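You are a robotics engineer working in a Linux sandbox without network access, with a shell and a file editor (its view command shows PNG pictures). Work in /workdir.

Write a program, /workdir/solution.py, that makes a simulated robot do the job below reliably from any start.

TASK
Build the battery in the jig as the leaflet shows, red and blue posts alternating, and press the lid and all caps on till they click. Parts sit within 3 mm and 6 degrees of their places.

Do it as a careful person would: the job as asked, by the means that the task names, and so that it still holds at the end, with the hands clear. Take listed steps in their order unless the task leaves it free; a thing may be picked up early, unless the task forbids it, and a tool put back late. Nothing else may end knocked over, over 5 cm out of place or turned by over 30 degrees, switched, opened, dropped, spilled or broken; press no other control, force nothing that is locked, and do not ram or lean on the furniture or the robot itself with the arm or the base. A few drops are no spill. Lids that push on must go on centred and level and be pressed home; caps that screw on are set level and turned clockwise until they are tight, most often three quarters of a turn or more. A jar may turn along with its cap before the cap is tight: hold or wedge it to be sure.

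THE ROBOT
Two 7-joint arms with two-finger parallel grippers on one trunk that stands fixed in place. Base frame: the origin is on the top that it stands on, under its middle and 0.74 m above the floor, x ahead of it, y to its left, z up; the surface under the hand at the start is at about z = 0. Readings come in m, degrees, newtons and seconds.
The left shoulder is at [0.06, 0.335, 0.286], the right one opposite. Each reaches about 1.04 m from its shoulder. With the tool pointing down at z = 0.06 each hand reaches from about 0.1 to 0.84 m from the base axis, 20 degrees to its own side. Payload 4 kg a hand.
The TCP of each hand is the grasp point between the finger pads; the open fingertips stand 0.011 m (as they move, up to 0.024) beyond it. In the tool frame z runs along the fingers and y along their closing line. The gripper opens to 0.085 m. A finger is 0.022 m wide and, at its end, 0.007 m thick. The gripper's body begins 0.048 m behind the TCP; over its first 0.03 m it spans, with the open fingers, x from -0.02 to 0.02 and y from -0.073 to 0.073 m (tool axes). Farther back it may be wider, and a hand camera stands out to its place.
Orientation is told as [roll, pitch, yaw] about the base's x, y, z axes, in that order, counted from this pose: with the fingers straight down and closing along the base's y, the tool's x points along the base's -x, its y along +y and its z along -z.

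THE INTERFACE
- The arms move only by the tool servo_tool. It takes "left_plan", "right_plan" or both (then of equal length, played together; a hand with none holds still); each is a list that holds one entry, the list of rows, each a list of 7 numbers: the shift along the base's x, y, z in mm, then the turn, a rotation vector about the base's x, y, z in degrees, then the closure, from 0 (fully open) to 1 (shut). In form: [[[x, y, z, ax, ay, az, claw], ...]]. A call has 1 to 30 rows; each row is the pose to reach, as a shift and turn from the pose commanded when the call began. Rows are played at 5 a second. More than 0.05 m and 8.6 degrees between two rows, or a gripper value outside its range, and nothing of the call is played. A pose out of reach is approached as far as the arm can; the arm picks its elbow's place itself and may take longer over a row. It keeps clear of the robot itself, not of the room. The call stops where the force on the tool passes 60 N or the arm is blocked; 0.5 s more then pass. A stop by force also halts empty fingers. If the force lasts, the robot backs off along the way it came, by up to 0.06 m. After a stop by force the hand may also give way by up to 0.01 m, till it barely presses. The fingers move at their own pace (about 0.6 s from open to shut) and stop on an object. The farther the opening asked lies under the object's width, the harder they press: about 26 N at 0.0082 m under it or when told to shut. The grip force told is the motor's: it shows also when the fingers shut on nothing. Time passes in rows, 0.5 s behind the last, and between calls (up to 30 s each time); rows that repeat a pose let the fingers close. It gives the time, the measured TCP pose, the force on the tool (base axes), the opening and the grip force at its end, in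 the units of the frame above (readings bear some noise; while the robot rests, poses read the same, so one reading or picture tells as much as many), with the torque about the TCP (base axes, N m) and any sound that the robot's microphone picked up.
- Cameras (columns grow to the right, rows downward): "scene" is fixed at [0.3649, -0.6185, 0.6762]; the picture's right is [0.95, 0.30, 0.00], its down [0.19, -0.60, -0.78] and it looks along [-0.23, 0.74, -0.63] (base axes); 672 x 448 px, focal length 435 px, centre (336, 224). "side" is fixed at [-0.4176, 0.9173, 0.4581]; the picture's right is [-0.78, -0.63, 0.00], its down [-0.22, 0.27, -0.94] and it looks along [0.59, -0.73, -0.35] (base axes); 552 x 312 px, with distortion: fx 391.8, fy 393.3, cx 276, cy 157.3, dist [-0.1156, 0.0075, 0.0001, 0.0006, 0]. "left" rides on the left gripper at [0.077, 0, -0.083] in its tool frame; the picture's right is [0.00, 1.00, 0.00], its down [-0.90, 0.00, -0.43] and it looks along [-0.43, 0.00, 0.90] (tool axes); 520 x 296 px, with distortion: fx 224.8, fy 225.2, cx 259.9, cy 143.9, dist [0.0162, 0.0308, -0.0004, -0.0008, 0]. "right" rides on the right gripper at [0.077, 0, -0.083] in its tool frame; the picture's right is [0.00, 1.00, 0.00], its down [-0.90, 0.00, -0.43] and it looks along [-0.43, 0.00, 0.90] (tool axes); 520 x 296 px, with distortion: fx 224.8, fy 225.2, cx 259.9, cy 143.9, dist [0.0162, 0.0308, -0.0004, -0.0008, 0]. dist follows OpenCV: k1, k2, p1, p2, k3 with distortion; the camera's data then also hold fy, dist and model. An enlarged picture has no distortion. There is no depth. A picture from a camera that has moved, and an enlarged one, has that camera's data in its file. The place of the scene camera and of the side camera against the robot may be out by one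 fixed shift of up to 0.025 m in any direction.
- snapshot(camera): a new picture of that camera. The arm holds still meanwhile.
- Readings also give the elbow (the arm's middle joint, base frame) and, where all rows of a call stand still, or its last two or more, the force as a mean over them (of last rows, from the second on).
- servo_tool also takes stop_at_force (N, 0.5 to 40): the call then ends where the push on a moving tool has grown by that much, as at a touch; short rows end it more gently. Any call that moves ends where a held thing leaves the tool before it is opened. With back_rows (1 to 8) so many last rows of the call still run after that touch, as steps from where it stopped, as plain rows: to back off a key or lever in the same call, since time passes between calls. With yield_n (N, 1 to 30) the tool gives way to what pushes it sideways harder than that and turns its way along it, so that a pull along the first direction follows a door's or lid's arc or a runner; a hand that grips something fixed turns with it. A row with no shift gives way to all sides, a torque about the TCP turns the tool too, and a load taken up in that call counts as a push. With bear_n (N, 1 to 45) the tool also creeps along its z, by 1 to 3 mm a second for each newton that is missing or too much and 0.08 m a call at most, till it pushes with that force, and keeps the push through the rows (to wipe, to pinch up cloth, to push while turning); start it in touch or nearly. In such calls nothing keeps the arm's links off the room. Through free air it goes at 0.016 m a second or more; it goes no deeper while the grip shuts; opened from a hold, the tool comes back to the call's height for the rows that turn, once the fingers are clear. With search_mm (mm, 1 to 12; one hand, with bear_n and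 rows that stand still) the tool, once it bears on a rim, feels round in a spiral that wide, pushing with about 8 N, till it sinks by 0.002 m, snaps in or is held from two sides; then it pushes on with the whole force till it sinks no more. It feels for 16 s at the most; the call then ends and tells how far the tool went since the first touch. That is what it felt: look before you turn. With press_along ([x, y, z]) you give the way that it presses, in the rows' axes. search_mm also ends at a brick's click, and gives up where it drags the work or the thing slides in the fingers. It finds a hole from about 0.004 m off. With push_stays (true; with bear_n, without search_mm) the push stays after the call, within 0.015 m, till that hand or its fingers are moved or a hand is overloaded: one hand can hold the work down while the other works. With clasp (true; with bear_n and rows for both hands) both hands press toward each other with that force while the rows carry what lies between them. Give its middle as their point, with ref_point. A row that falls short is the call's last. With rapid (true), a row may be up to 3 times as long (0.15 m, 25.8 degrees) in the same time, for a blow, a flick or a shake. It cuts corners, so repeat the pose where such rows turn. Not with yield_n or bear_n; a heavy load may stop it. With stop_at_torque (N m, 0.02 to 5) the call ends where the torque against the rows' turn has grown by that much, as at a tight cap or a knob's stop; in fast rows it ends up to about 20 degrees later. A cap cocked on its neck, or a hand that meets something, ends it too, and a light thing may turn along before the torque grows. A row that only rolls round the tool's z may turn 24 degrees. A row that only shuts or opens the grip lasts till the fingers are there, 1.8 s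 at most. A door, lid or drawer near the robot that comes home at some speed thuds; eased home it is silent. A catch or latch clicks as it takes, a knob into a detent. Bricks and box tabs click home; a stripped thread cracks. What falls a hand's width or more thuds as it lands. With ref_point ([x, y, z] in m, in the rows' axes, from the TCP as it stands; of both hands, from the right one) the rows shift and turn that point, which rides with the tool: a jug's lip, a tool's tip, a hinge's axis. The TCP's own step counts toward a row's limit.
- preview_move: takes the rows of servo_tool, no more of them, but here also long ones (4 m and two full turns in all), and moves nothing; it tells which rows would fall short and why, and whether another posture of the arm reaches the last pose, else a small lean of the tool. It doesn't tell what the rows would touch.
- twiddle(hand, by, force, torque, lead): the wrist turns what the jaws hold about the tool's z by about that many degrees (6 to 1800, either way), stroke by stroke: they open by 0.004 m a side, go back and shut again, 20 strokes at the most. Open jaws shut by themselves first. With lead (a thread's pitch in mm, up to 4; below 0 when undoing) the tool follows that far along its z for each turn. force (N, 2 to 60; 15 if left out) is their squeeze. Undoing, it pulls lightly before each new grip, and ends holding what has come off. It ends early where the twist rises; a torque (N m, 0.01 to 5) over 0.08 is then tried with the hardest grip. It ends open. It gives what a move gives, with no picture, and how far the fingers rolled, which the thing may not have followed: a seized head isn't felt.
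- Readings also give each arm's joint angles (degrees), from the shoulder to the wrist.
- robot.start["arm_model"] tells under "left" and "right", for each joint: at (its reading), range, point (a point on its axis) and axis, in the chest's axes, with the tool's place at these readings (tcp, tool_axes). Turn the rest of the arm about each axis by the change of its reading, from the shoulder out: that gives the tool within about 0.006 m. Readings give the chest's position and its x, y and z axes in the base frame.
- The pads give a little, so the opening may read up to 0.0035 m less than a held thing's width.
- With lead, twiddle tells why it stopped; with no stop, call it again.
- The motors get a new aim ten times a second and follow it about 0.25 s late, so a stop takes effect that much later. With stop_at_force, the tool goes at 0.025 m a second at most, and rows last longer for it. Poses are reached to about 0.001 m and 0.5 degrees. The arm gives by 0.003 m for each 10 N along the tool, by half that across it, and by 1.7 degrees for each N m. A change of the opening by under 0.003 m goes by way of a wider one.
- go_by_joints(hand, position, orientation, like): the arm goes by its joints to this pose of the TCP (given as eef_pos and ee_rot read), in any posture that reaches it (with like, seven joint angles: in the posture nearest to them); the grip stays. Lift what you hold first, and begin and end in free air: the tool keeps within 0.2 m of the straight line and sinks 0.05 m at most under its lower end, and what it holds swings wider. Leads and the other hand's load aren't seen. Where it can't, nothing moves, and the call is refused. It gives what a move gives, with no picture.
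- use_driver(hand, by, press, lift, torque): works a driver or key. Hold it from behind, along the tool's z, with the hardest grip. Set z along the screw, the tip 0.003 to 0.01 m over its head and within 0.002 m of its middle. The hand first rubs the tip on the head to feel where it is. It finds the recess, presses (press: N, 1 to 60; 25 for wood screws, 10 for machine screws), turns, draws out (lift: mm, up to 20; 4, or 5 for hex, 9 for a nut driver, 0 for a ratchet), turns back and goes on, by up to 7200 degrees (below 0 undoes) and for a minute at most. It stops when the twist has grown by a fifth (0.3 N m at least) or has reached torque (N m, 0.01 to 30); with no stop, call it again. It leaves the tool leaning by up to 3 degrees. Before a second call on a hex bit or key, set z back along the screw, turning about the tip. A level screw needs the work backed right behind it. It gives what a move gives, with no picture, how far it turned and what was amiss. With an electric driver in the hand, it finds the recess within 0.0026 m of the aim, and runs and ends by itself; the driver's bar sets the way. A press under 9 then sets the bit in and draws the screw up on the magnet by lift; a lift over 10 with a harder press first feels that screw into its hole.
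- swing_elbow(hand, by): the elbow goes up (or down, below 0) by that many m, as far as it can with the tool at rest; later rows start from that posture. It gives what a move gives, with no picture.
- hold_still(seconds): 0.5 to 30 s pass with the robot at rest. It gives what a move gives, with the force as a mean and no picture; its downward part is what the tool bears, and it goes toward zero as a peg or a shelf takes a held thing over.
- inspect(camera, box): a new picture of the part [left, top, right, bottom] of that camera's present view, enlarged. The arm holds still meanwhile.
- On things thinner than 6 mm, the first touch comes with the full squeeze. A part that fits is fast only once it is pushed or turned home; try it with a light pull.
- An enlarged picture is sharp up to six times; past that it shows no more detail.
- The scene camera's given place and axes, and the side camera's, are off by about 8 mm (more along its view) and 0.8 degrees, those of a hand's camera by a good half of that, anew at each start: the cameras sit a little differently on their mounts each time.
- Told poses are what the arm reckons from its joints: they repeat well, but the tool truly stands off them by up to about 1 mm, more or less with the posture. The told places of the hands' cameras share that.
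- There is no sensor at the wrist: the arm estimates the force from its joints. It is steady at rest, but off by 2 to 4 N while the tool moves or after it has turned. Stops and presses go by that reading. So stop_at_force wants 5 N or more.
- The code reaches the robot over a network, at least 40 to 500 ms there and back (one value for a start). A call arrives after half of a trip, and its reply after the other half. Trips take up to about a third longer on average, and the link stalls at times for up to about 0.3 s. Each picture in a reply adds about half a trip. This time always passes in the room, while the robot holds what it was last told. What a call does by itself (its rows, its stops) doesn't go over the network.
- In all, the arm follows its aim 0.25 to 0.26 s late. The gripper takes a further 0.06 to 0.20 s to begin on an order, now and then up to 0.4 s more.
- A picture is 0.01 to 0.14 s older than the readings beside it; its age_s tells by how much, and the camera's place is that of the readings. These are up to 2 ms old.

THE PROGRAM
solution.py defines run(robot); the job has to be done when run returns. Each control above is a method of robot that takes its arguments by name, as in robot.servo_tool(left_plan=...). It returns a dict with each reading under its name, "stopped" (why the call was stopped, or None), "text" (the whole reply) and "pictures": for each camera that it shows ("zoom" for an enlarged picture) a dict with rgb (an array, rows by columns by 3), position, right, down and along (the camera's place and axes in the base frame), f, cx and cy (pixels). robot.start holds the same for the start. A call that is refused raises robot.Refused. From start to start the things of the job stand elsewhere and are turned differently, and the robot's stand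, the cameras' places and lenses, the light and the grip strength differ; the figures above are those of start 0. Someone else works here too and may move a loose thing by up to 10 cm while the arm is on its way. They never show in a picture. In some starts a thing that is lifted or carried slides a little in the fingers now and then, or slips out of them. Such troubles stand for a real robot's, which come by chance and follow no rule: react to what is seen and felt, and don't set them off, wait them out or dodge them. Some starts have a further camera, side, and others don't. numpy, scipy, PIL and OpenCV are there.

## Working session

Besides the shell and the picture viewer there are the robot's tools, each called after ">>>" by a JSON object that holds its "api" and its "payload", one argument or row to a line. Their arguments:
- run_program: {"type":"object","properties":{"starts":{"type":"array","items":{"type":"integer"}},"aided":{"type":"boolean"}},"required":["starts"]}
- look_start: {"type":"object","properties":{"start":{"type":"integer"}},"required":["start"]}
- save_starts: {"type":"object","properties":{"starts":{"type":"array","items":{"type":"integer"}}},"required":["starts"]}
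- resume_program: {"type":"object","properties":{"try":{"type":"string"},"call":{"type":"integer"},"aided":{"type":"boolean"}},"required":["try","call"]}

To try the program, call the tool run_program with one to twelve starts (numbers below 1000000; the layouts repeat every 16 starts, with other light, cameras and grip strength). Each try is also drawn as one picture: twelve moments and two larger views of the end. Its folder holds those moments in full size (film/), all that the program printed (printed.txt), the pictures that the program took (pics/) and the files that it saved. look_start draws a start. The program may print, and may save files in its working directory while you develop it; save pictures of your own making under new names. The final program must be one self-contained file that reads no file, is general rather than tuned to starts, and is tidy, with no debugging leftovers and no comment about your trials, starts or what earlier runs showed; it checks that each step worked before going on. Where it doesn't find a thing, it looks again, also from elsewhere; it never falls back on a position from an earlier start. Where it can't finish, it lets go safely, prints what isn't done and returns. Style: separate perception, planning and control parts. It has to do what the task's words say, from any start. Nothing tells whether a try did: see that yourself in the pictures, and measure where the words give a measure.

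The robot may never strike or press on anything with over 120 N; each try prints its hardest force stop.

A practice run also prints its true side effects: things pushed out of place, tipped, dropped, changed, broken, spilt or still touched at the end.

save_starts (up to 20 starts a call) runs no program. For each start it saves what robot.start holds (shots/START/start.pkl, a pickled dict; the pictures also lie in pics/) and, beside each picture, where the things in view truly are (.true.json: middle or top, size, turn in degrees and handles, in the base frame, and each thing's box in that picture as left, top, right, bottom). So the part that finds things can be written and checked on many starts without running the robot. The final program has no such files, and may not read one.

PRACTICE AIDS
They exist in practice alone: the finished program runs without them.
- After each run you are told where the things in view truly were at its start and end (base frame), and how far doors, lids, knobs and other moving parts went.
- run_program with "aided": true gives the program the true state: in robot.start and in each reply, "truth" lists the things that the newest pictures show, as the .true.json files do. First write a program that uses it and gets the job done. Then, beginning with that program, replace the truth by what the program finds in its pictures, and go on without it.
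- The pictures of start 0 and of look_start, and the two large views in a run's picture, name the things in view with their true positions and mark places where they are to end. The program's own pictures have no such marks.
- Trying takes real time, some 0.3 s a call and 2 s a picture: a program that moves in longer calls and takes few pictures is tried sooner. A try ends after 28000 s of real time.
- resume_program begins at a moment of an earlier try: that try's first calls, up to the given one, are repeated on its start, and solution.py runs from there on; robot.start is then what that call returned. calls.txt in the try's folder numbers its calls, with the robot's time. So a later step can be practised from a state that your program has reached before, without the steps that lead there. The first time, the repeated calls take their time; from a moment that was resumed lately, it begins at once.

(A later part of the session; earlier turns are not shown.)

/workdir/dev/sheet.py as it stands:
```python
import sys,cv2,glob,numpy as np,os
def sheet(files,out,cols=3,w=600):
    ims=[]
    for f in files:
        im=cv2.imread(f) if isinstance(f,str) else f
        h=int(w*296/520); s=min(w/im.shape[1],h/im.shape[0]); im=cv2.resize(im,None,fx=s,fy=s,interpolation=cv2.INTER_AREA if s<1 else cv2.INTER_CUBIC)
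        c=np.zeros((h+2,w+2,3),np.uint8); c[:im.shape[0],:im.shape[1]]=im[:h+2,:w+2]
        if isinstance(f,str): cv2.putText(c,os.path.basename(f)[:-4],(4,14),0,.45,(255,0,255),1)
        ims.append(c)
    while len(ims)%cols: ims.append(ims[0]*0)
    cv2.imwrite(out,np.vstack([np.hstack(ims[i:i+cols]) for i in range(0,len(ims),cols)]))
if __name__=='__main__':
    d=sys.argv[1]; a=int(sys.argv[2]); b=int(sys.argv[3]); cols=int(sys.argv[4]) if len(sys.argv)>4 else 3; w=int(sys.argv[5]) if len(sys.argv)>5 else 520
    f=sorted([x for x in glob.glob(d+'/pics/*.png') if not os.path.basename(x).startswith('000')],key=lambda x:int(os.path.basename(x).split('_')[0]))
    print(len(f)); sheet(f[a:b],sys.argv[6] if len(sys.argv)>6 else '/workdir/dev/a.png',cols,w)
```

```bash
cd /workdir && cat src/d_planning.py; cat dev/wrap.py; cat dev/lg.sh
```

```text
# ======================================================================================================
# Planning
# ======================================================================================================

class Chain:
    """One arm with its elbow at the top. A posture lists azimuth, shoulder, elbow, twist, bend and roll."""

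    UPPER, FORE, HAND = 0.4208, 0.3143, 0.3095
    LOW = np.array([-165, 2, 15, -120, 12, -184])
    HIGH = np.array([165, 115, 142, 120, 112, 184])
    PACE = np.array([30, 30, 40, 45, 45, 45])

    def __init__(self, shoulder):
        self.shoulder = shoulder
        self.outward = np.sign(shoulder[1])
        self.column = placed(frame(shoulder * [1, 1, 0]), COLUMN)
        lattice = self.hovering(*np.array(list(itertools.product(
            range(-112, 113, 14), (0.22, 0.32, 0.42, 0.52, 0.62), (0.16, 0.25, 0.35), (0, 25), range(-150, 151, 60)))).T)
        self.viewpoints = lattice[self.slack(self.posture(lattice)) > 10]

    def hovering(self, azimuth, radius, height, lean=0.0, roll=0.0):
        """Tool poses round the arm's base; without a roll the camera is on the outer side."""
        return (frame(self.shoulder * [1, 1, 0]) @ turn('z', azimuth) @ shift(radius, 0, height)
                @ turn('z', roll) @ turn('x', 180) @ turn('y', lean))

    def parked(self, roll=0.0):
        return self.hovering(60 * self.outward, 0.46, 0.35, roll=roll)

    def posture(self, tool, near_roll=0.0):
        wrist = tool[..., :3, 3] - self.HAND * tool[..., :3, 2] - self.shoulder
        fold = (norm(wrist) ** 2 - self.UPPER ** 2 - self.FORE ** 2) / (2 * self.UPPER * self.FORE)
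        elbow = np.arccos(np.clip(fold, -1, 1))
        shoulder = (np.arctan2(norm(wrist[..., :2]), wrist[..., 2])
                    - np.arctan2(self.FORE * np.sin(elbow), self.UPPER + self.FORE * np.cos(elbow)))
        azimuth = np.arctan2(wrist[..., 1], wrist[..., 0])
        hand = turn('y', -np.degrees(shoulder + elbow)) @ turn('z', -np.degrees(azimuth)) @ tool
        twist = np.arctan2(hand[..., 1, 2], hand[..., 0, 2])
        bend = np.arccos(np.clip(hand[..., 2, 2], -1, 1))
        roll = np.radians(near_roll + wrap(np.degrees(np.arctan2(-hand[..., 2, 1], hand[..., 2, 0])) - near_roll))
        return np.degrees(np.stack([azimuth, shoulder, elbow, twist, bend, roll], -1))

    def forward(self, posture):
        """The elbow's place and the tool's pose."""
        azimuth, shoulder, elbow, twist, bend, roll = np.moveaxis(posture, -1, 0)
        upper = frame(self.shoulder) @ turn('z', azimuth) @ turn('y', shoulder) @ shift(z=self.UPPER)
        fore = upper @ turn('y', elbow) @ shift(z=self.FORE)
        tool = fore @ turn('z', twist) @ turn('y', bend) @ shift(z=self.HAND) @ turn('z', roll + 180)
        return upper[..., :3, 3], tool

    def slack(self, posture):
        return np.minimum(posture - self.LOW, self.HIGH - posture).min(-1)

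    def seconds(self, a, b):
        return norm((a - b) / self.PACE)

    def links(self, elbow, tool):
        wrist = tool[..., :3, 3] - self.HAND * tool[..., :3, 2]
        return together(rod(self.shoulder, elbow, 0.06), rod(elbow, wrist, 0.052))

    def body(self, tool, hand, elbow=None):
        elbow = self.forward(self.posture(tool))[0] if elbow is None else elbow
        return np.concatenate([self.column, self.links(elbow, tool), placed(tool, hand)])


class Space:
    """The room that one arm has among the obstacles, with its posture and the poses at which it has failed."""

    ROOMY = 0.035
    CRUISE = 0.07

    def __init__(self, chain, obstacles, now, shunned):
        self.chain, self.obstacles, self.now, self.shunned = chain, obstacles, now, shunned

    def clearance(self, tools, hand, far):
        """How far the arm keeps from everything at each tool pose; below zero where it cannot be."""
        postures = self.chain.posture(tools)
        hand = placed(tools, hand)
        links = self.chain.links(self.chain.forward(postures)[0], tools)
        able = (self.chain.slack(postures) > 0) & (bounds(hand)[0][..., 2].min(1) > 0)
        least = np.full(len(tools), -1.0)
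        least[able] = np.minimum(gaps(hand[able], np.concatenate([self.obstacles, self.chain.column]), far),
                                 gaps(links[able], self.obstacles, far))
        return least

    def leg(self, a, b, step):
        return self.chain.forward(np.linspace(a, b, int(np.abs(b - a).max() / step) + 3))[1]

    def leg_cost(self, a, b, hand, allowed):
        tools = self.leg(a, b, 2.0)[1:-1]
        clear = self.clearance(tools, hand, self.ROOMY)
        if clear.min() < allowed:
            return np.inf
        low = np.minimum(bounds(placed(tools, hand))[0][..., 2].min(1) / self.CRUISE, 1)
        return 0.2 + self.chain.seconds(a, b) * (1 + np.mean(25 * (1 - clear / self.ROOMY) ** 2 + 8 * (1 - low)))

    def waypoints(self, posture):
        """Postures over one end of a way, and high ones all round the arm's base."""
        chain, end = self.chain, self.chain.forward(posture)[1]
        away = unit((end[:3, 3] - chain.shoulder) * [1, 1, 0])
        poses = [moved(end, up * UP + out * away)
                 for up in (0.0, 0.04, 0.09, 0.16, 0.26) for out in (-0.07, 0.0, 0.07) if up or out]
        poses += [end @ shift(z=-back) for back in (0.05, 0.11, 0.17)]
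        for radius, height in ((0.32, 0.2), (0.38, 0.36)):
            poses += list(chain.hovering(np.arange(-100, 101, 25), radius, height, roll=-posture[5]))
        postures = chain.posture(np.array(poses), posture[5])
        return postures[chain.slack(postures) > min(chain.slack(posture), 0) - 3]

    def route(self, goal, hand):
        """Closely spaced tool poses along a clear way, or None."""
        ends = [self.now, self.chain.posture(goal)]
        nodes = np.concatenate([ends, *map(self.waypoints, ends)])
        clear = self.clearance(self.chain.forward(nodes)[1], hand, self.ROOMY)
        allowed = np.clip(clear[:2].min() - MM, -0.02, 0)
        nodes = nodes[(clear > 0) | (np.arange(len(nodes)) < 2)]
        costs = 0.2 + self.chain.seconds(nodes[:, None], nodes[None])
        known = set()
        while True:
            total, towards = dijkstra(costs, indices=1, return_predecessors=True)
            if not np.isfinite(total[0]):
                return None
            legs = [(0, towards[0])]
            while legs[-1][1] != 1:
                legs.append((legs[-1][1], towards[legs[-1][1]]))
            if known.issuperset(legs):
                return np.concatenate([self.leg(nodes[a], nodes[b], 0.5) for a, b in legs])
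            for a, b in set(legs) - known:
                costs[a, b] = costs[b, a] = self.leg_cost(nodes[a], nodes[b], hand, allowed)
                known |= {(a, b), (b, a)}


# ---- Where to look from -------------------------------------------------------------------------------

@dataclass(eq=False)
class Target:
    """A place that is to be seen from several sides; a camera that is named is to be turned well between views."""

    point: np.ndarray
    radius: float
    wanted: int = 3
    camera: Camera = None
    views: list = field(default_factory=list)

    def worth(self, camera, lenses):
        sight = lenses[:, :3, 3] - self.point
        novelty = np.full(len(lenses), float(self.camera in (None, camera)))
        for view in self.views:
            novelty = np.minimum(novelty, turn_between(lenses, view.pose) / 110 if self.camera
                                 else angle_between(sight, view.eye - self.point) / 35)
        return (novelty > 0.45) * (angle_between(sight, UP) < 55) * (novelty * np.minimum(0.33 / norm(sight), 1)) ** 2


def best_viewpoint(space, camera, targets, boxes):
    """The value and the tool pose of the arm's best next view, and the targets that it shows."""
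    chain, points = space.chain, np.array([target.point for target in targets])
    tools, lenses = chain.viewpoints, camera.lens(chain.viewpoints)
    pixels, depth = camera.pixels(tools, points)
    margin = (np.array([target.radius for target in targets]) * 0.8 * camera.focal / depth)[..., None]
    gains = np.stack([target.worth(camera, lenses) for target in targets], 1)
    gains *= ((pixels > margin) & (pixels < camera.size * [1, 0.72] - margin)).all(-1)
    efforts = 4 + chain.seconds(chain.posture(tools), space.now)
    probes = (points[:, None] + np.array([[0, 0, 8], [7, 0, 4], [-7, 0, 4], [0, 7, 4], [0, -7, 4]]) * MM).reshape(-1, 3)
    best = (0.0, None, [])
    for tried, k in enumerate(np.argsort(-gains.sum(1) / efforts)):
        if gains[k].sum() / efforts[k] <= best[0] * (1 + tried / 200):
            break
        hiding = np.concatenate([boxes, chain.body(tools[k], FINGERS)])
        share = 1 - blocked(probes, lenses[k, :3, 3], hiding).any(0).reshape(len(points), -1).mean(1)
        gain = gains[k] * (share > 0.7) * share ** 5
        if gain.sum() / efforts[k] > best[0] and space.clearance(tools[[k]], OPEN_HAND, 0.03)[0] > 0.02:
            best = (gain.sum() / efforts[k], tools[k], [t for t, g in zip(targets, gain) if g > 0.3 * gain.max()])
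    return best


# ---- How to hold a part, and where to take it ---------------------------------------------------------

BACK = shift(z=-0.05)
HOVER = 0.02
SPARES = np.array([6, 4.5, 3, 1.5]) * MM


@dataclass
class Grips:
    """Ways to hold a part: the tool's poses in the part's frame, with the fingers' widths and the costs."""

    poses: np.ndarray
    widths: np.ndarray
    costs: np.ndarray = 0.0


@functools.cache
def grips_for(kind, step=15):
    """The grips that put enough of the pads on a part and keep the rest of the hand off it."""
    lean, flip, side, depth = np.array(list(itertools.product(
        range(-180, 180, step), [0] if len(kind.spins) > 1 else [0, 180], (0, -4, 4, -8, 8), (-1, 1, 3.5, 8)))).T
    found = []
    for pinch in kind.pinches:
        tip = fingertip(pinch.width)
        tools = turn('y', 180 + lean) @ turn('z', flip) @ shift(side * MM, 0, depth * MM - tip)
        patch = np.mgrid[-1:1:9j, 0:1, -1:1:15j].reshape(3, -1).T * [pinch.patch[0], 0, pinch.patch[1]] * MM
        x, _, z = ((patch - tools[:, None, :3, 3]) @ tools[:, :3, :3]).T
        covered = ((np.abs(x) < 10 * MM) & (z < tip - 0.5 * MM)).mean(0)
        tools = pinch.pose @ tools
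        hands = placed(tools @ shift(z=1.5 * MM), hand_boxes(pinch.width + 5 * MM, 0.0))
        good = (covered > 0.3) & (gaps(hands, kind.boxes, MM) > 0)
        costs = pinch.cost - 4 * np.log(covered + 1e-9) + 0.05 * np.abs(side)
        found.append((tools[good], np.full(good.sum(), pinch.width), costs[good]))
    return Grips(*map(np.concatenate, zip(*found)))


def pokes_for(kind):
    """The ways to set the shut fingertips on top of a part."""
    yaw, lean = np.mgrid[0:1 if kind.round else 360:45, -20:21:10].reshape(2, -1)
    top = shift(kind.pinches[0].pose[0, 3], 0, kind.shape.vertices[:, 2].max() + MM)
    tools = top @ turn('z', yaw) @ turn('x', 180 + lean) @ shift(0, 7 * MM * np.sign(-lean), -fingertip(0))
    return Grips(tools, np.zeros(len(tools)), np.abs(lean) / 5)


def finger_spare(space, tool, width):
    """How far the fingers can open on each side of a part."""
    clear = space.clearance(np.array([tool] * len(SPARES)), hand_boxes(width, SPARES), 1.5 * MM)
    return SPARES[np.argmax(clear > clear[-1] - 0.2 * MM)]


def rate(space, kind, pose, grips):
    """For each grip the cost of taking or leaving a part at a pose, and the tool's best pose for that."""
    chain, every = space.chain, pose @ kind.spins[:, None] @ grips.poses
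    spin, grip = np.nonzero(every[..., 2, 2] < -0.2)
    for retreat, lift in ((np.eye(4), 0), (BACK, 0), (np.eye(4), kind.rise + HOVER)):
        free = space.clearance(moved(every[spin, grip] @ retreat, lift * UP),
                               hand_boxes(grips.widths, SPARES[-1])[grip], 0.1 * MM) > 0
        spin, grip = spin[free], grip[free]
    tools, wide = every[spin, grip], hand_boxes(grips.widths, SPARES[1])[grip]
    postures, hands = chain.posture(tools), placed(tools, wide)
    overhang = norm((apply(pose, kind.shape.middle) - (tools @ shift(z=0.02))[:, :3, 3])[:, :2])
    costs = np.full(every.shape[:2], np.inf)
    costs[spin, grip] = (
        1.2 * (angle_between(tools[:, :3, 2], -UP) / 45) ** 2
        + (angle_between(tools[:, :3, 2] - 0.6 * tools[:, :3, 0], -UP) / 65) ** 4
        + 3 * np.maximum(1 - chain.slack(postures) / 12, 0) ** 2
        + 0.08 * chain.seconds(postures, space.now)
        + 2.5 * (gaps(hands[:, :len(FINGERS)], space.obstacles, 0.1 * MM) < 0)
        + 2 * (1 - gaps(hands[:, len(FINGERS):], space.obstacles, 0.008) / 0.008)
        + 5 * (1 - gaps(hands, chain.column, 0.015) / 0.015) ** 2
        + 300 * np.maximum(overhang - 0.015, 0)
        + sum(4 * (distance(tools, other) < 0.08) * (turn_between(tools, other) < 20) for other in space.shunned))
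    return costs.min(0), every[costs.argmin(0), np.arange(len(grips.poses))]


def resting_poses(kind, bench, spaces):
    """Poses at roomy places of the bench where a part can be set down for a new grip, by either arm or both."""
    known = np.array([thing.middle for thing in bench.things])
    x, y = np.mgrid[0.1:0.5:0.02, known[:, 1].min():known[:, 1].max():0.02].reshape(2, -1)
    points = np.c_[x, y, 0 * x]
    obstacles = np.concatenate([spaces[0].obstacles, spaces[0].chain.column])
    funnel = together(rod(points, points + 0.03 * UP, 0.0), rod(points + 0.13 * UP, points + 0.2 * UP, 0.06))
    room = np.minimum(gaps(funnel[:, :1], obstacles, 0.07), gaps(funnel[:, 1:], obstacles, 0.07))
    awkward = np.array([np.maximum(np.abs(norm((points - space.chain.shoulder)[:, :2]) - 0.4) - 0.08, 0) ** 2
                        for space in spaces])
    best = {np.argmax(room - cost) for cost in (*awkward, awkward.max(0))}
    return [level(points[k] + 4 * MM * UP, yaw) @ rest for k in sorted(best) if room[k] > kind.shape.radius / 2
            for rest in kind.rests for yaw in ([0] if kind.round and abs(rest[2, 2]) > 0.9 else range(0, 360, 45))]


@dataclass
class Move:
    """One arm's next visit: the tool's pose there, and the fingers' width on the part."""

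    cost: float
    arm: int = None
    tool: np.ndarray = None
    width: float = None
    part: Thing = None


def best_move(spaces, part, grips, onward=lambda space, grips: 0.0):
    """The cheapest grip on a part as it lies, given what the grips of an arm will cost from then on."""
    moves = [Move(np.inf)]
    for arm, space in enumerate(spaces):
        costs, tools = rate(space, part.kind, part.pose, grips)
        able = np.isfinite(costs)
        if able.any():
            costs, widths = (costs + grips.costs)[able], grips.widths[able]
            costs += onward(space, Grips(grips.poses[able], widths))
            moves.append(Move(costs.min(), arm, tools[able][costs.argmin()], widths[costs.argmin()], part))
    return min(moves, key=lambda move: move.cost)


class Ways:
    """The cheapest ways to bring parts of a kind to the first of some poses, if need be by way of the others."""

    NEW_GRIP = 3.0

    def __init__(self, kind, poses, spaces):
        self.kind, self.poses, self.remaining = kind, poses, np.zeros(1)
        if len(poses) > 1:
            grips = grips_for(kind)
            tables = np.array([[rate(space, kind, pose, grips)[0] for space in spaces] for pose in poses])
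            carries = np.array([(table + tables + grips.costs).min((1, 2)) for table in tables])
            self.remaining = dijkstra(carries + self.NEW_GRIP, indices=0)

    def onward(self, space, grips):
        return np.min([rate(space, self.kind, pose, grips)[0] + remaining
                       for pose, remaining in zip(self.poses, self.remaining) if np.isfinite(remaining)], axis=0)

    def place(self, space, hold, width):
        """For a held part: the cost of the best pose to leave it at, that pose's number, and the tool's pose."""
        grip = Grips(inverse(hold)[None], np.array([width]))
        offers = []
        for k, pose in enumerate(self.poses):
            (cost,), (tool,) = rate(space, self.kind, moved(pose, 2 * MM * UP), grip)
            offers.append((cost + self.remaining[k], k, moved(tool, -2 * MM * UP)))
        return min(offers)
# ---------------- development wrapper (not part of the final file)
import os, sys, pickle, time, traceback
np.set_printoptions(precision=4, suppress=True, linewidth=190)
_S = dict(t=0.0, n=0, pics=0, truth={})
def _p(T): 
    return f"[{T[0,3]*1e3:.1f} {T[1,3]*1e3:.1f} {T[2,3]*1e3:.1f} yaw {heading(T):.1f} tilt {angle_between(T[:3,2],UP):.1f}]"
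def log(*a): print(f"{_S['t']:.0f}s #{_S['n']}", *a, file=_S.get('log', sys.stdout))
class _Rec:
    def __init__(s, robot):
        s.r = robot; s.start = robot.start; s.Refused = robot.Refused; s.f = open('rec.pkl', 'wb'); s.put('start', {}, robot.start)
    def put(s, name, kw, r):
        r = dict(r); r['pictures'] = {k: dict(p, rgb=cv2.imencode('.png', p['rgb'])[1]) for k, p in r.get('pictures', {}).items()}
        pickle.dump((name, kw, r), s.f); s.f.flush()
    def __getattr__(s, name):
        def call(**kw):
            _S['n'] += 1
            try: r = getattr(s.r, name)(**kw)
            except s.Refused as e:
                log('REFUSED', name, e); s.put(name, kw, {'refused': str(e)}); raise
            s.put(name, kw, r); _S['t'] = r.get('time', _S['t'])
            extra = [l for l in r['text'].split('\n') if not l.startswith(('left_', 'right_', 'chest', 'time', 'left joints', 'right joints'))]
            if name == 'servo_tool' and extra:
                side = 'left' if 'left_plan' in kw else 'right'
                log('  reply', r[side + '_eef_pos'], 'F', r[side + '_ft_force'], 'w', r[side + '_grip_width'], ' | '.join(extra)[:230])
            elif name in ('swing_elbow', 'go_by_joints'): log('  ' + name, kw['hand'], r[kw['hand'] + '_joint angles'])
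            return r
        return call
def _spy(owner, name, show):
    old = owner[name] if isinstance(owner, dict) else getattr(owner, name)
    def new(*a, **k):
        t = time.process_time(); r = old(*a, **k); m = show(r, *a, **k)
        if m: log(name, m, f'cpu {time.process_time()-t:.1f}' if time.process_time() - t > .5 else '')
        return r
    owner.__setitem__(name, new) if isinstance(owner, dict) else setattr(owner, name, new)
_G = globals()
_spy(Bench, 'add', lambda r, *a: f'{r.kind.name} {_p(r.pose)}')
_spy(Pilot, 'go', lambda r, s, arm, goal: f'{arm.side} {_p(arm.tool)} q {np.round(arm.joints).astype(int)}')
_spy(_G, 'find_case', lambda r, *a: f'{_p(r.pose)} {r.support:.2f}')
_spy(Scout, 'calibrate', lambda r, s, c, v: str([(a.camera.mount * 1e3).round(2) for a in s.pilot.arms]))
_spy(_G, 'find_marked', lambda r, k, *a: f'{k.name} {[round(float(f.support), 2) for f in r]}')
_spy(_G, 'find_small', lambda r, k, spot, views, *a: f'{spot.tint} {np.rint(spot.point * 1e3)} views {[v.n for v in views]} ' + (f'{r[0].name} {_p(r[1].pose)} {r[1].support:.2f}' if r[0] else 'none'))
def _tag(v, *a): v.n = _S['n']
_spy(Pilot, 'look', _tag)
_spy(Trouble, '__init__', lambda r, s, m: 'TROUBLE ' + m)
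def _truth(s, arm, thing):
    if 'truth' not in s.pilot.robot.start or thing.kind is CASE: return ''
    T = s.pilot.robot.snapshot(camera=arm.side).get('truth') or []
    T = [t for t in T if t['name'].split()[-1] == thing.kind.name.split()[-1]]
    if not T: return ' no truth'
    t = min(T, key=lambda t: norm(t['centre'] - thing.middle))
    return f" err {((thing.middle - t['centre']) * 1e3).round(1)} true tilt {t['tilt']} yaw {t['yaw']}"
_refit = Scout.refit
def _refit2(s, arm, thing, poses, *a):
    old = thing.pose; r = _refit(s, arm, thing, poses, *a); d = step_of(inverse(arm.tool) @ thing.pose @ inverse(old) @ arm.tool)
    log('  refit', 'held' if thing is arm.load else '', thing.kind.name, f"sup {_S['sup']:.2f}", _p(thing.pose), 'moved', ((thing.pose - old)[:3, 3] * 1e3).round(1), np.degrees(d[3:]).round(1), _truth(s, arm, thing))
    _S['fits'].append((_S['view'], thing.kind.name, old, thing.pose, s.bench.screens(thing))); pickle.dump(_S['fits'], open('fits.pkl', 'wb'))
    return r
Scout.refit = _refit2; _S['fits'] = []
_spy(Pilot, 'look', lambda v, *a: _S.update(view=v.n))
_spy(_G, 'best_fit', lambda r, *a, **k: _S.update(sup=r.support))
def _before(owner, name, show):
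    old = getattr(owner, name)
    def new(*a, **k):
        m = show(*a, **k)
        if m: log(name, m)
        return old(*a, **k)
    setattr(owner, name, new)
_before(Fitter, 'take', lambda s, arm, part, tool, w: f'{arm.side} {part.kind.name} {_p(part.pose)} w {w*1e3:.0f} lean {angle_between(tool[:3,2],-UP):.0f} in tool {((inverse(tool) @ part.pose)[:3,3]*1e3).round(1)}')
_before(Fitter, 'put', lambda s, arm, tool, base: f'{arm.side} {"seat" if base else "bench"} {_p(tool @ arm.hold)} lean {angle_between(tool[:3,2],-UP):.0f}')
_spy(Fitter, 'lower', lambda r, s, arm, tool, base: f'off {((arm.tool - tool)[:3, 3] * 1e3).round(1)}')
_spy(Arm, 'set_fingers', lambda r, arm, o: f'{o*1e3:.1f} -> {arm.width*1e3:.1f} F {arm.force}')
def _save(s, seat):
    st = dict(things=[(t.kind.name, t.pose, t.clicked, t.fitted) for t in s.bench.things], seat=seat.name, seen=s.scout.last_seen,
              arms=[(vars(a.camera), a.chain.shoulder, a.opening, s.bench.things.index(a.load) if a.load else None, a.hold, a.shunned) for a in s.pilot.arms], tools=[a.tool for a in s.pilot.arms], n=_S['n'])
    with open('states.pkl', 'ab') as f: pickle.dump(st, f)
    return seat.name
_before(Fitter, 'advance', _save)
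_spy(Fitter, 'fill', lambda r, s, seat: 'DONE ' + seat.name)
def _resume(robot):
    """when resumed at a checkpoint of an earlier try, take over its state"""
    import glob
    pos = np.array([robot.start[s + '_eef_pos'] for s in ('left', 'right')]); best = None
    for fn in sorted(glob.glob('/workdir/runs/*/states.pkl')):
        with open(fn, 'rb') as f:
            while True:
                try: st = pickle.load(f)
                except Exception: break
                e = np.abs(pos - [t[:3, 3] for t in st['tools']]).max()
                if fn.split('_start')[-1].split('/')[0].split('_')[0] == os.getcwd().split('_start')[-1].split('_')[0] and (best is None or e < best[0] - 1e-5): best = (e, st, fn)
    e, st, fn = best; _S['n'] = st['n']; log('resumed', fn, e)
    first = pickle.load(open(fn.replace('states', 'rec'), 'rb'))[2]
    for k in ('arm_model',): robot.start.setdefault(k, first[k])
    robot.start['pictures'] = {s: dict(rgb=np.zeros((9, 9, 3)), position=[0, 0, 0], right=[1, 0, 0], down=[0, 1, 0], along=[0, 0, 1], f=1, cx=1, cy=1) for s in ('left', 'right')}
    kinds = {k.name: k for k in [CASE, RACK_SLOT, LINK_TRAY, CAP_TRAY, LEAFLET] + PARTS}
    def survey(s):
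        s.bench.things[:] = [Thing(kinds[n], *r) for n, *r in st['things']]; s.last_seen = st['seen']
        for a, (cam, sh, a.opening, k, a.hold, a.shunned) in zip(s.pilot.arms, st['arms']):
            vars(a.camera).update(cam); a.load = None if k is None else s.bench.things[k]
        log('calibrate', str([(a.camera.mount * 1e3).round(2) for a in s.pilot.arms]))
    Scout.survey = survey; Pilot.get_ready = lambda s: None
    steps = leaflet_steps(); _G['leaflet_steps'] = lambda: steps[[s.name for s in steps].index(st['seat']):]
_run = run
def run(robot):
    _S['log'] = open('log.txt', 'w', buffering=1)
    try:
        if robot.start.get('time', 1) > 0: _resume(robot)
        _run(_Rec(robot))
    except BaseException: log(traceback.format_exc()); raise
    log('END cpu', round(time.process_time()))
#!/bin/bash
# lg.sh RUN FROM_PATTERN TO_PATTERN [max lines]
grep -v " go \|swing_elbow\| advance " /workdir/runs/$1/log.txt | awk "/$2/{p=1} p{print} p&&/$3/{exit}" | sed 's/stopped in row \([0-9]*\) ([a-z]* hand): the force on the tool changed.*/TOUCH\1/; s/  */ /g; s/\[ /[/g; s/__init__ //' | cut -c1-${W:-200} | head -${4:-40}
```

```bash
cd /workdir; cat dev/off.py
```

```text
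# offline helpers on top of the final modules
import sys,os,pickle,time,glob,json
sys.path.insert(0,'/workdir/dev')
for _f in sorted(glob.glob('/workdir/src/*.py')): exec(compile(open(_f).read(),_f,'exec'))
from sheet import sheet
np.set_printoptions(precision=4,suppress=True,linewidth=170)
NONE=np.zeros((0,5,4))
def old_views(run):
    ps=pickle.load(open(f'/workdir/runs/{run}/pics.pkl','rb')); cams={}; out=[]
    for p in ps:
        if p['cam'] not in('left','right'): continue
        tool=p['tool'] if 'tool' in p else frame(p['read'][p['cam']+'_eef_pos'],Rotation.from_euler('xyz',p['read'][p['cam']+'_ee_rot'],degrees=True).as_matrix()@np.diag([-1.,1,-1]))
        w=p['read'][p['cam']+'_grip_width'] if 'read' in p else .085
        c=cams.setdefault(p['cam'],Camera(p,tool)); v=View(p,c,tool,placed(tool,hand_boxes(w,0.)[:6])); v.tag=p['tag']; v.tool=tool; v.width=w; out.append(v)
    return out,cams
def overlay(v,items,scale=2,boxes=NONE):
    im=cv2.resize(v.rgb[...,::-1],None,fx=scale,fy=scale,interpolation=cv2.INTER_CUBIC)
    for sh,T in items:
        P,O,m=match_edges(sh,T,v,boxes,.6*MM); px=v.pixel_size(T[:3,3])
        for p,k in zip(v.project(P),m):
            cv2.circle(im,tuple(np.round(((p+.5)*scale-.5)*8).astype(int)),9,(255,255,0) if abs(k)<max(.3*MM,1.2*px) else (255,0,255),-1,cv2.LINE_AA,3)
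    return im
def records(run):
    out=[]
    with open(f'/workdir/runs/{run}/rec.pkl','rb') as f:
        while True:
            try: out.append(pickle.load(f))
            except Exception: return out
def decode(r): return dict(r,pictures={k:dict(p,rgb=cv2.imdecode(p['rgb'],1)) for k,p in r['pictures'].items()})
class Replay:
    class Refused(Exception): pass
    def __init__(s,run): s.rec=records(run); s.start=decode(s.rec[0][2]); s.i=0
    def __getattr__(s,name):
        def call(**kw):
            s.i+=1; n,k,r=s.rec[s.i]; assert n==name,(s.i,n,name)
            if 'refused' in r: raise s.Refused(r['refused'])
            return decode(r)
        return call
def rec_views(run):
    """all views of a run, with the logged mounts"""
    rp=Replay(run); bench=Bench(); pilot=Pilot(rp,bench); vs=[]
    for i,(n,kw,r) in enumerate(rp.rec):
        if 'left_eef_pos' in r:
            for a in pilot.arms: a.read(r)
        if n=='inspect':
            a=pilot.arms[kw['camera']=='right']
            v=View(decode(r)['pictures']['zoom'],a.camera,a.tool,np.concatenate([a.body(len(FINGERS)),pilot.other(a).body()])); v.n=i; v.tool=a.tool; v.width=a.width; v.wide=kw['box'][2]-kw['box'][0]>=519; vs.append(v)
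    for l in open(f'/workdir/runs/{run}/log.txt'):
        if ' calibrate [' in l:
            for a,m in zip(pilot.arms,eval(l[l.index('['):l.rindex(']')+1].replace('array','np.array'))): a.camera.mount=m*1e-3
    return vs,pilot,bench
def _p(T): return f"[{T[0,3]*1e3:.1f} {T[1,3]*1e3:.1f} {T[2,3]*1e3:.1f} yaw {heading(T):.2f} tilt {angle_between(T[:3,2],UP):.1f}]"
def calibrated(run):
    """views of an old survey run, calibrated (cached)"""
    vs,pilot,bench=rec_views(run); cams=[a.camera for a in pilot.arms]; fn=f'/workdir/runs/{run}/cal.pkl'
    for c in cams: balance_colours([v for v in vs if v.wide and v.camera is c][:9])
    if not os.path.exists(fn):
        W=[v for v in vs if v.wide]
        for c in cams: c.mount=np.zeros(6); mount_by_fingers([v for v in W if v.camera is c],W[0].width)
        f=find_case(W)
        for reach in (0.008,0.003): f=fit(CASE.shape,level(f.pose[:3,3]*[1,1,0],heading(f.pose)),vs,np.concatenate([MAST,placed(f.pose,CASE.boxes[-5:])]),reach,ON_BENCH,cameras=cams)
        pickle.dump((f.pose,[c.mount for c in cams]),open(fn,'wb'))
    pose,ms=pickle.load(open(fn,'rb'))
    for c,m in zip(cams,ms): c.mount=m
    bench.add(CASE,pose); return vs,pilot,bench
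def tri(obs):
    A=np.zeros((3,3));b=np.zeros(3)
    for v,uv in obs:
        d=v.rays(np.array([uv],float))[0];M=np.eye(3)-np.outer(d,d);A+=M;b+=M@v.eye
    X=np.linalg.solve(A,b); return X,[round(float(norm(v.project(X)-uv)),1) for v,uv in obs]
KINDS={k.name:k for k in [CASE,RACK_SLOT,LINK_TRAY,CAP_TRAY,LEAFLET]+PARTS}
def loaded(run,fixed=('case','rack','link tray','cap tray','leaflet','lid','plate group')):
    import re
    vs,pilot,bench=rec_views(run)
    for a in pilot.arms: balance_colours([v for v in vs if v.wide and v.camera is a.camera][:9])
    for a in re.findall(r' add (.*?) \[(\S+) (\S+) (\S+) yaw (\S+) tilt (\S+)\]',open(f'/workdir/runs/{run}/log.txt').read()):
        if a[0] in fixed: bench.add(KINDS[a[0]],level(np.array(a[1:4],float)*1e-3,float(a[4])))
    if run.startswith('012'):
        fn=f'/workdir/runs/{run}/cal.pkl'; case=bench.all(CASE)[0]
        if not os.path.exists(fn):
            R=records(run)
            for a in pilot.arms: mount_by_fingers([v for v in vs if v.wide and v.camera is a.camera][:9],vs[0].width)
            Scout(pilot,bench).calibrate(case,[v for v in vs if R[v.n][1]['box'][2]-R[v.n][1]['box'][0]>190]); print(_p(case.pose))
            pickle.dump((case.pose,[a.camera.mount for a in pilot.arms]),open(fn,'wb'))
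        case.pose,ms=pickle.load(open(fn,'rb'))
        for a,m in zip(pilot.arms,ms): a.camera.mount=m
    return {v.n:v for v in vs},pilot,bench
def crop(im,v,point,r=130,scale=2):
    c=np.clip(v.project(point)*scale,[r*1.75,r],np.array(im.shape[1::-1])-[r*1.75,r]).astype(int); w=int(r*1.75)
    im=im[c[1]-r:c[1]+r,c[0]-w:c[0]+w].copy(); cv2.putText(im,str(v.n),(4,20),0,.7,(255,0,255),2); return im
```

```bash
cd /workdir && for r in 018_start0 018_start6 018_start13 018_start15; do echo == $r; grep -n "heard\|DONE" runs/$r/log.txt | grep -B1 -A0 "heard" | sed 's/stopped in row \([0-9]*\) ([a-z]* hand): the force on the tool changed[^|]*/TOUCH\1/; s/  */ /g' | cut -c1-170 | grep -v "^--" | head -40; done
```

```text
== 018_start0
445:977s #514 fill DONE cell link 4-5 cpu 10.7
458:999s #527 reply [0.2059, 0.2005, 0.1276] F [-2.2, -6.8, 24.1] w 0.0281 heard: snap
462:1002s #531 fill DONE lid cpu 0.9
479:1032s #548 reply [0.2058, 0.2612, 0.1404] F [0.3, 2.0, 1.0] w 0.0177 heard: snap | TOUCH13
483:1034s #552 fill DONE vent cap of cell 1 cpu 8.5
510:1090s #584 reply [0.2076, 0.2368, 0.1525] F [0.2, -8.5, 22.9] w 0.0 heard: snap
513:1092s #587 fill DONE vent cap of cell 2 cpu 5.2
526:1114s #601 reply [0.2063, 0.2123, 0.1402] F [0.4, 2.3, -0.8] w 0.0177 heard: snap | TOUCH13
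530:1117s #605 fill DONE vent cap of cell 3 cpu 2.7
544:1143s #620 reply [0.2075, 0.1867, 0.1421] F [1.0, -2.1, 1.0] w 0.0177 heard: snap | TOUCH12
548:1145s #624 fill DONE vent cap of cell 4 cpu 1.9
563:1181s #642 reply [0.2051, 0.1621, 0.1422] F [-0.7, -0.1, 0.1] w 0.0177 heard: snap | TOUCH12
567:1184s #646 fill DONE vent cap of cell 5 cpu 1.9
589:1228s #670 reply [0.2039, 0.1374, 0.1421] F [1.0, 0.6, -1.3] w 0.0267 heard: snap
== 018_start6
284:501s #313 fill DONE cell link 4-5 cpu 8.1
314:568s #347 reply [0.2055, -0.1984, 0.13] F [-0.1, 2.5, 0.8] w 0.0281 heard: snap | TOUCH13
318:571s #351 fill DONE lid cpu 4.6
331:594s #365 reply [0.2061, -0.1391, 0.1427] F [-0.8, 0.7, 1.4] w 0.018 heard: snap, pop | TOUCH10
332:595s #366 reply [0.2062, -0.1391, 0.1426] F [-0.5, 0.5, 0.6] w 0.0275 heard: snap
336:596s #369 fill DONE vent cap of cell 1 cpu 3.7
369:652s #405 reply [0.2046, -0.167, 0.1437] F [-0.4, -0.1, 1.0] w 0.0176 heard: snap | TOUCH7
379:670s #415 fill DONE vent cap of cell 2 cpu 11.3
392:699s #431 reply [0.2036, -0.1925, 0.1437] F [-0.2, 0.8, -1.4] w 0.018 heard: snap | TOUCH6
394:701s #432 reply [0.2041, -0.1919, 0.1433] F [-0.8, -0.8, -0.3] w 0.018 heard: pop | TOUCH7
395:702s #433 reply [0.2039, -0.1922, 0.1433] F [-0.5, -0.7, -0.6] w 0.0275 heard: snap
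399:704s #436 fill DONE vent cap of cell 3 cpu 2.3
413:728s #451 reply [0.2044, -0.2157, 0.1447] F [1.1, -0.3, 0.1] w 0.0265 heard: snap
422:750s #462 reply [0.2061, -0.212, 0.1768] F [-0.1, 0.2, -1.2] w 0.0176 heard: pop
430:758s #470 reply [0.206, -0.2121, 0.1438] F [0.1, 0.4, -0.2] w 0.0176 heard: snap | TOUCH11
434:761s #474 fill DONE vent cap of cell 4 cpu 3.0
448:783s #489 reply [0.2067, -0.2316, 0.1448] F [0.1, -0.8, 0.9] w 0.0176 heard: snap | TOUCH11
452:786s #493 fill DONE vent cap of cell 5 cpu 1.2
482:859s #529 reply [0.2186, -0.2738, 0.1351] F [3.4, -1.5, 1.4] w 0.0176 heard: snap | TOUCH7
486:862s #533 fill DONE vent cap of cell 6 cpu 7.7
501:888s #549 reply [0.1728, -0.1375, 0.1321] F [0.0, 0.2, 0.0] w 0.0236 heard: snap
== 018_start13
338:698s #377 fill DONE cell link 4-5 cpu 1.0
367:766s #407 reply [0.2059, -0.0986, 0.1274] F [0.3, -5.3, 27.8] w 0.028 heard: snap
371:769s #411 fill DONE lid cpu 8.5
387:809s #429 reply [0.206, -0.0394, 0.1407] F [0.6, 1.4, 0.0] w 0.0268 heard: snap
== 018_start15
171:350s #194 fill DONE plate group in cell 2 cpu 1.2
198:430s #223 reply [0.3, 0.0192, 0.1966] F [0.9, -2.0, 0.0] w 0.0 heard: thud | stopped in row 9 (right hand): the held thing left the tool; the commanded pose is now th
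386:858s #431 fill DONE cell link 2-3 cpu 2.0
410:928s #457 reply [0.2098, -0.1949, 0.1853] F [0.6, 2.3, -2.6] w 0.0 heard: thud | stopped in row 17 (left hand): the held thing left the tool; the commanded pose is no
480:1099s #553 fill DONE cell link 4-5 cpu 32.5
497:1147s #573 reply [0.2047, -0.1943, 0.1319] F [-1.5, 0.2, -1.1] w 0.0376 heard: snap
```

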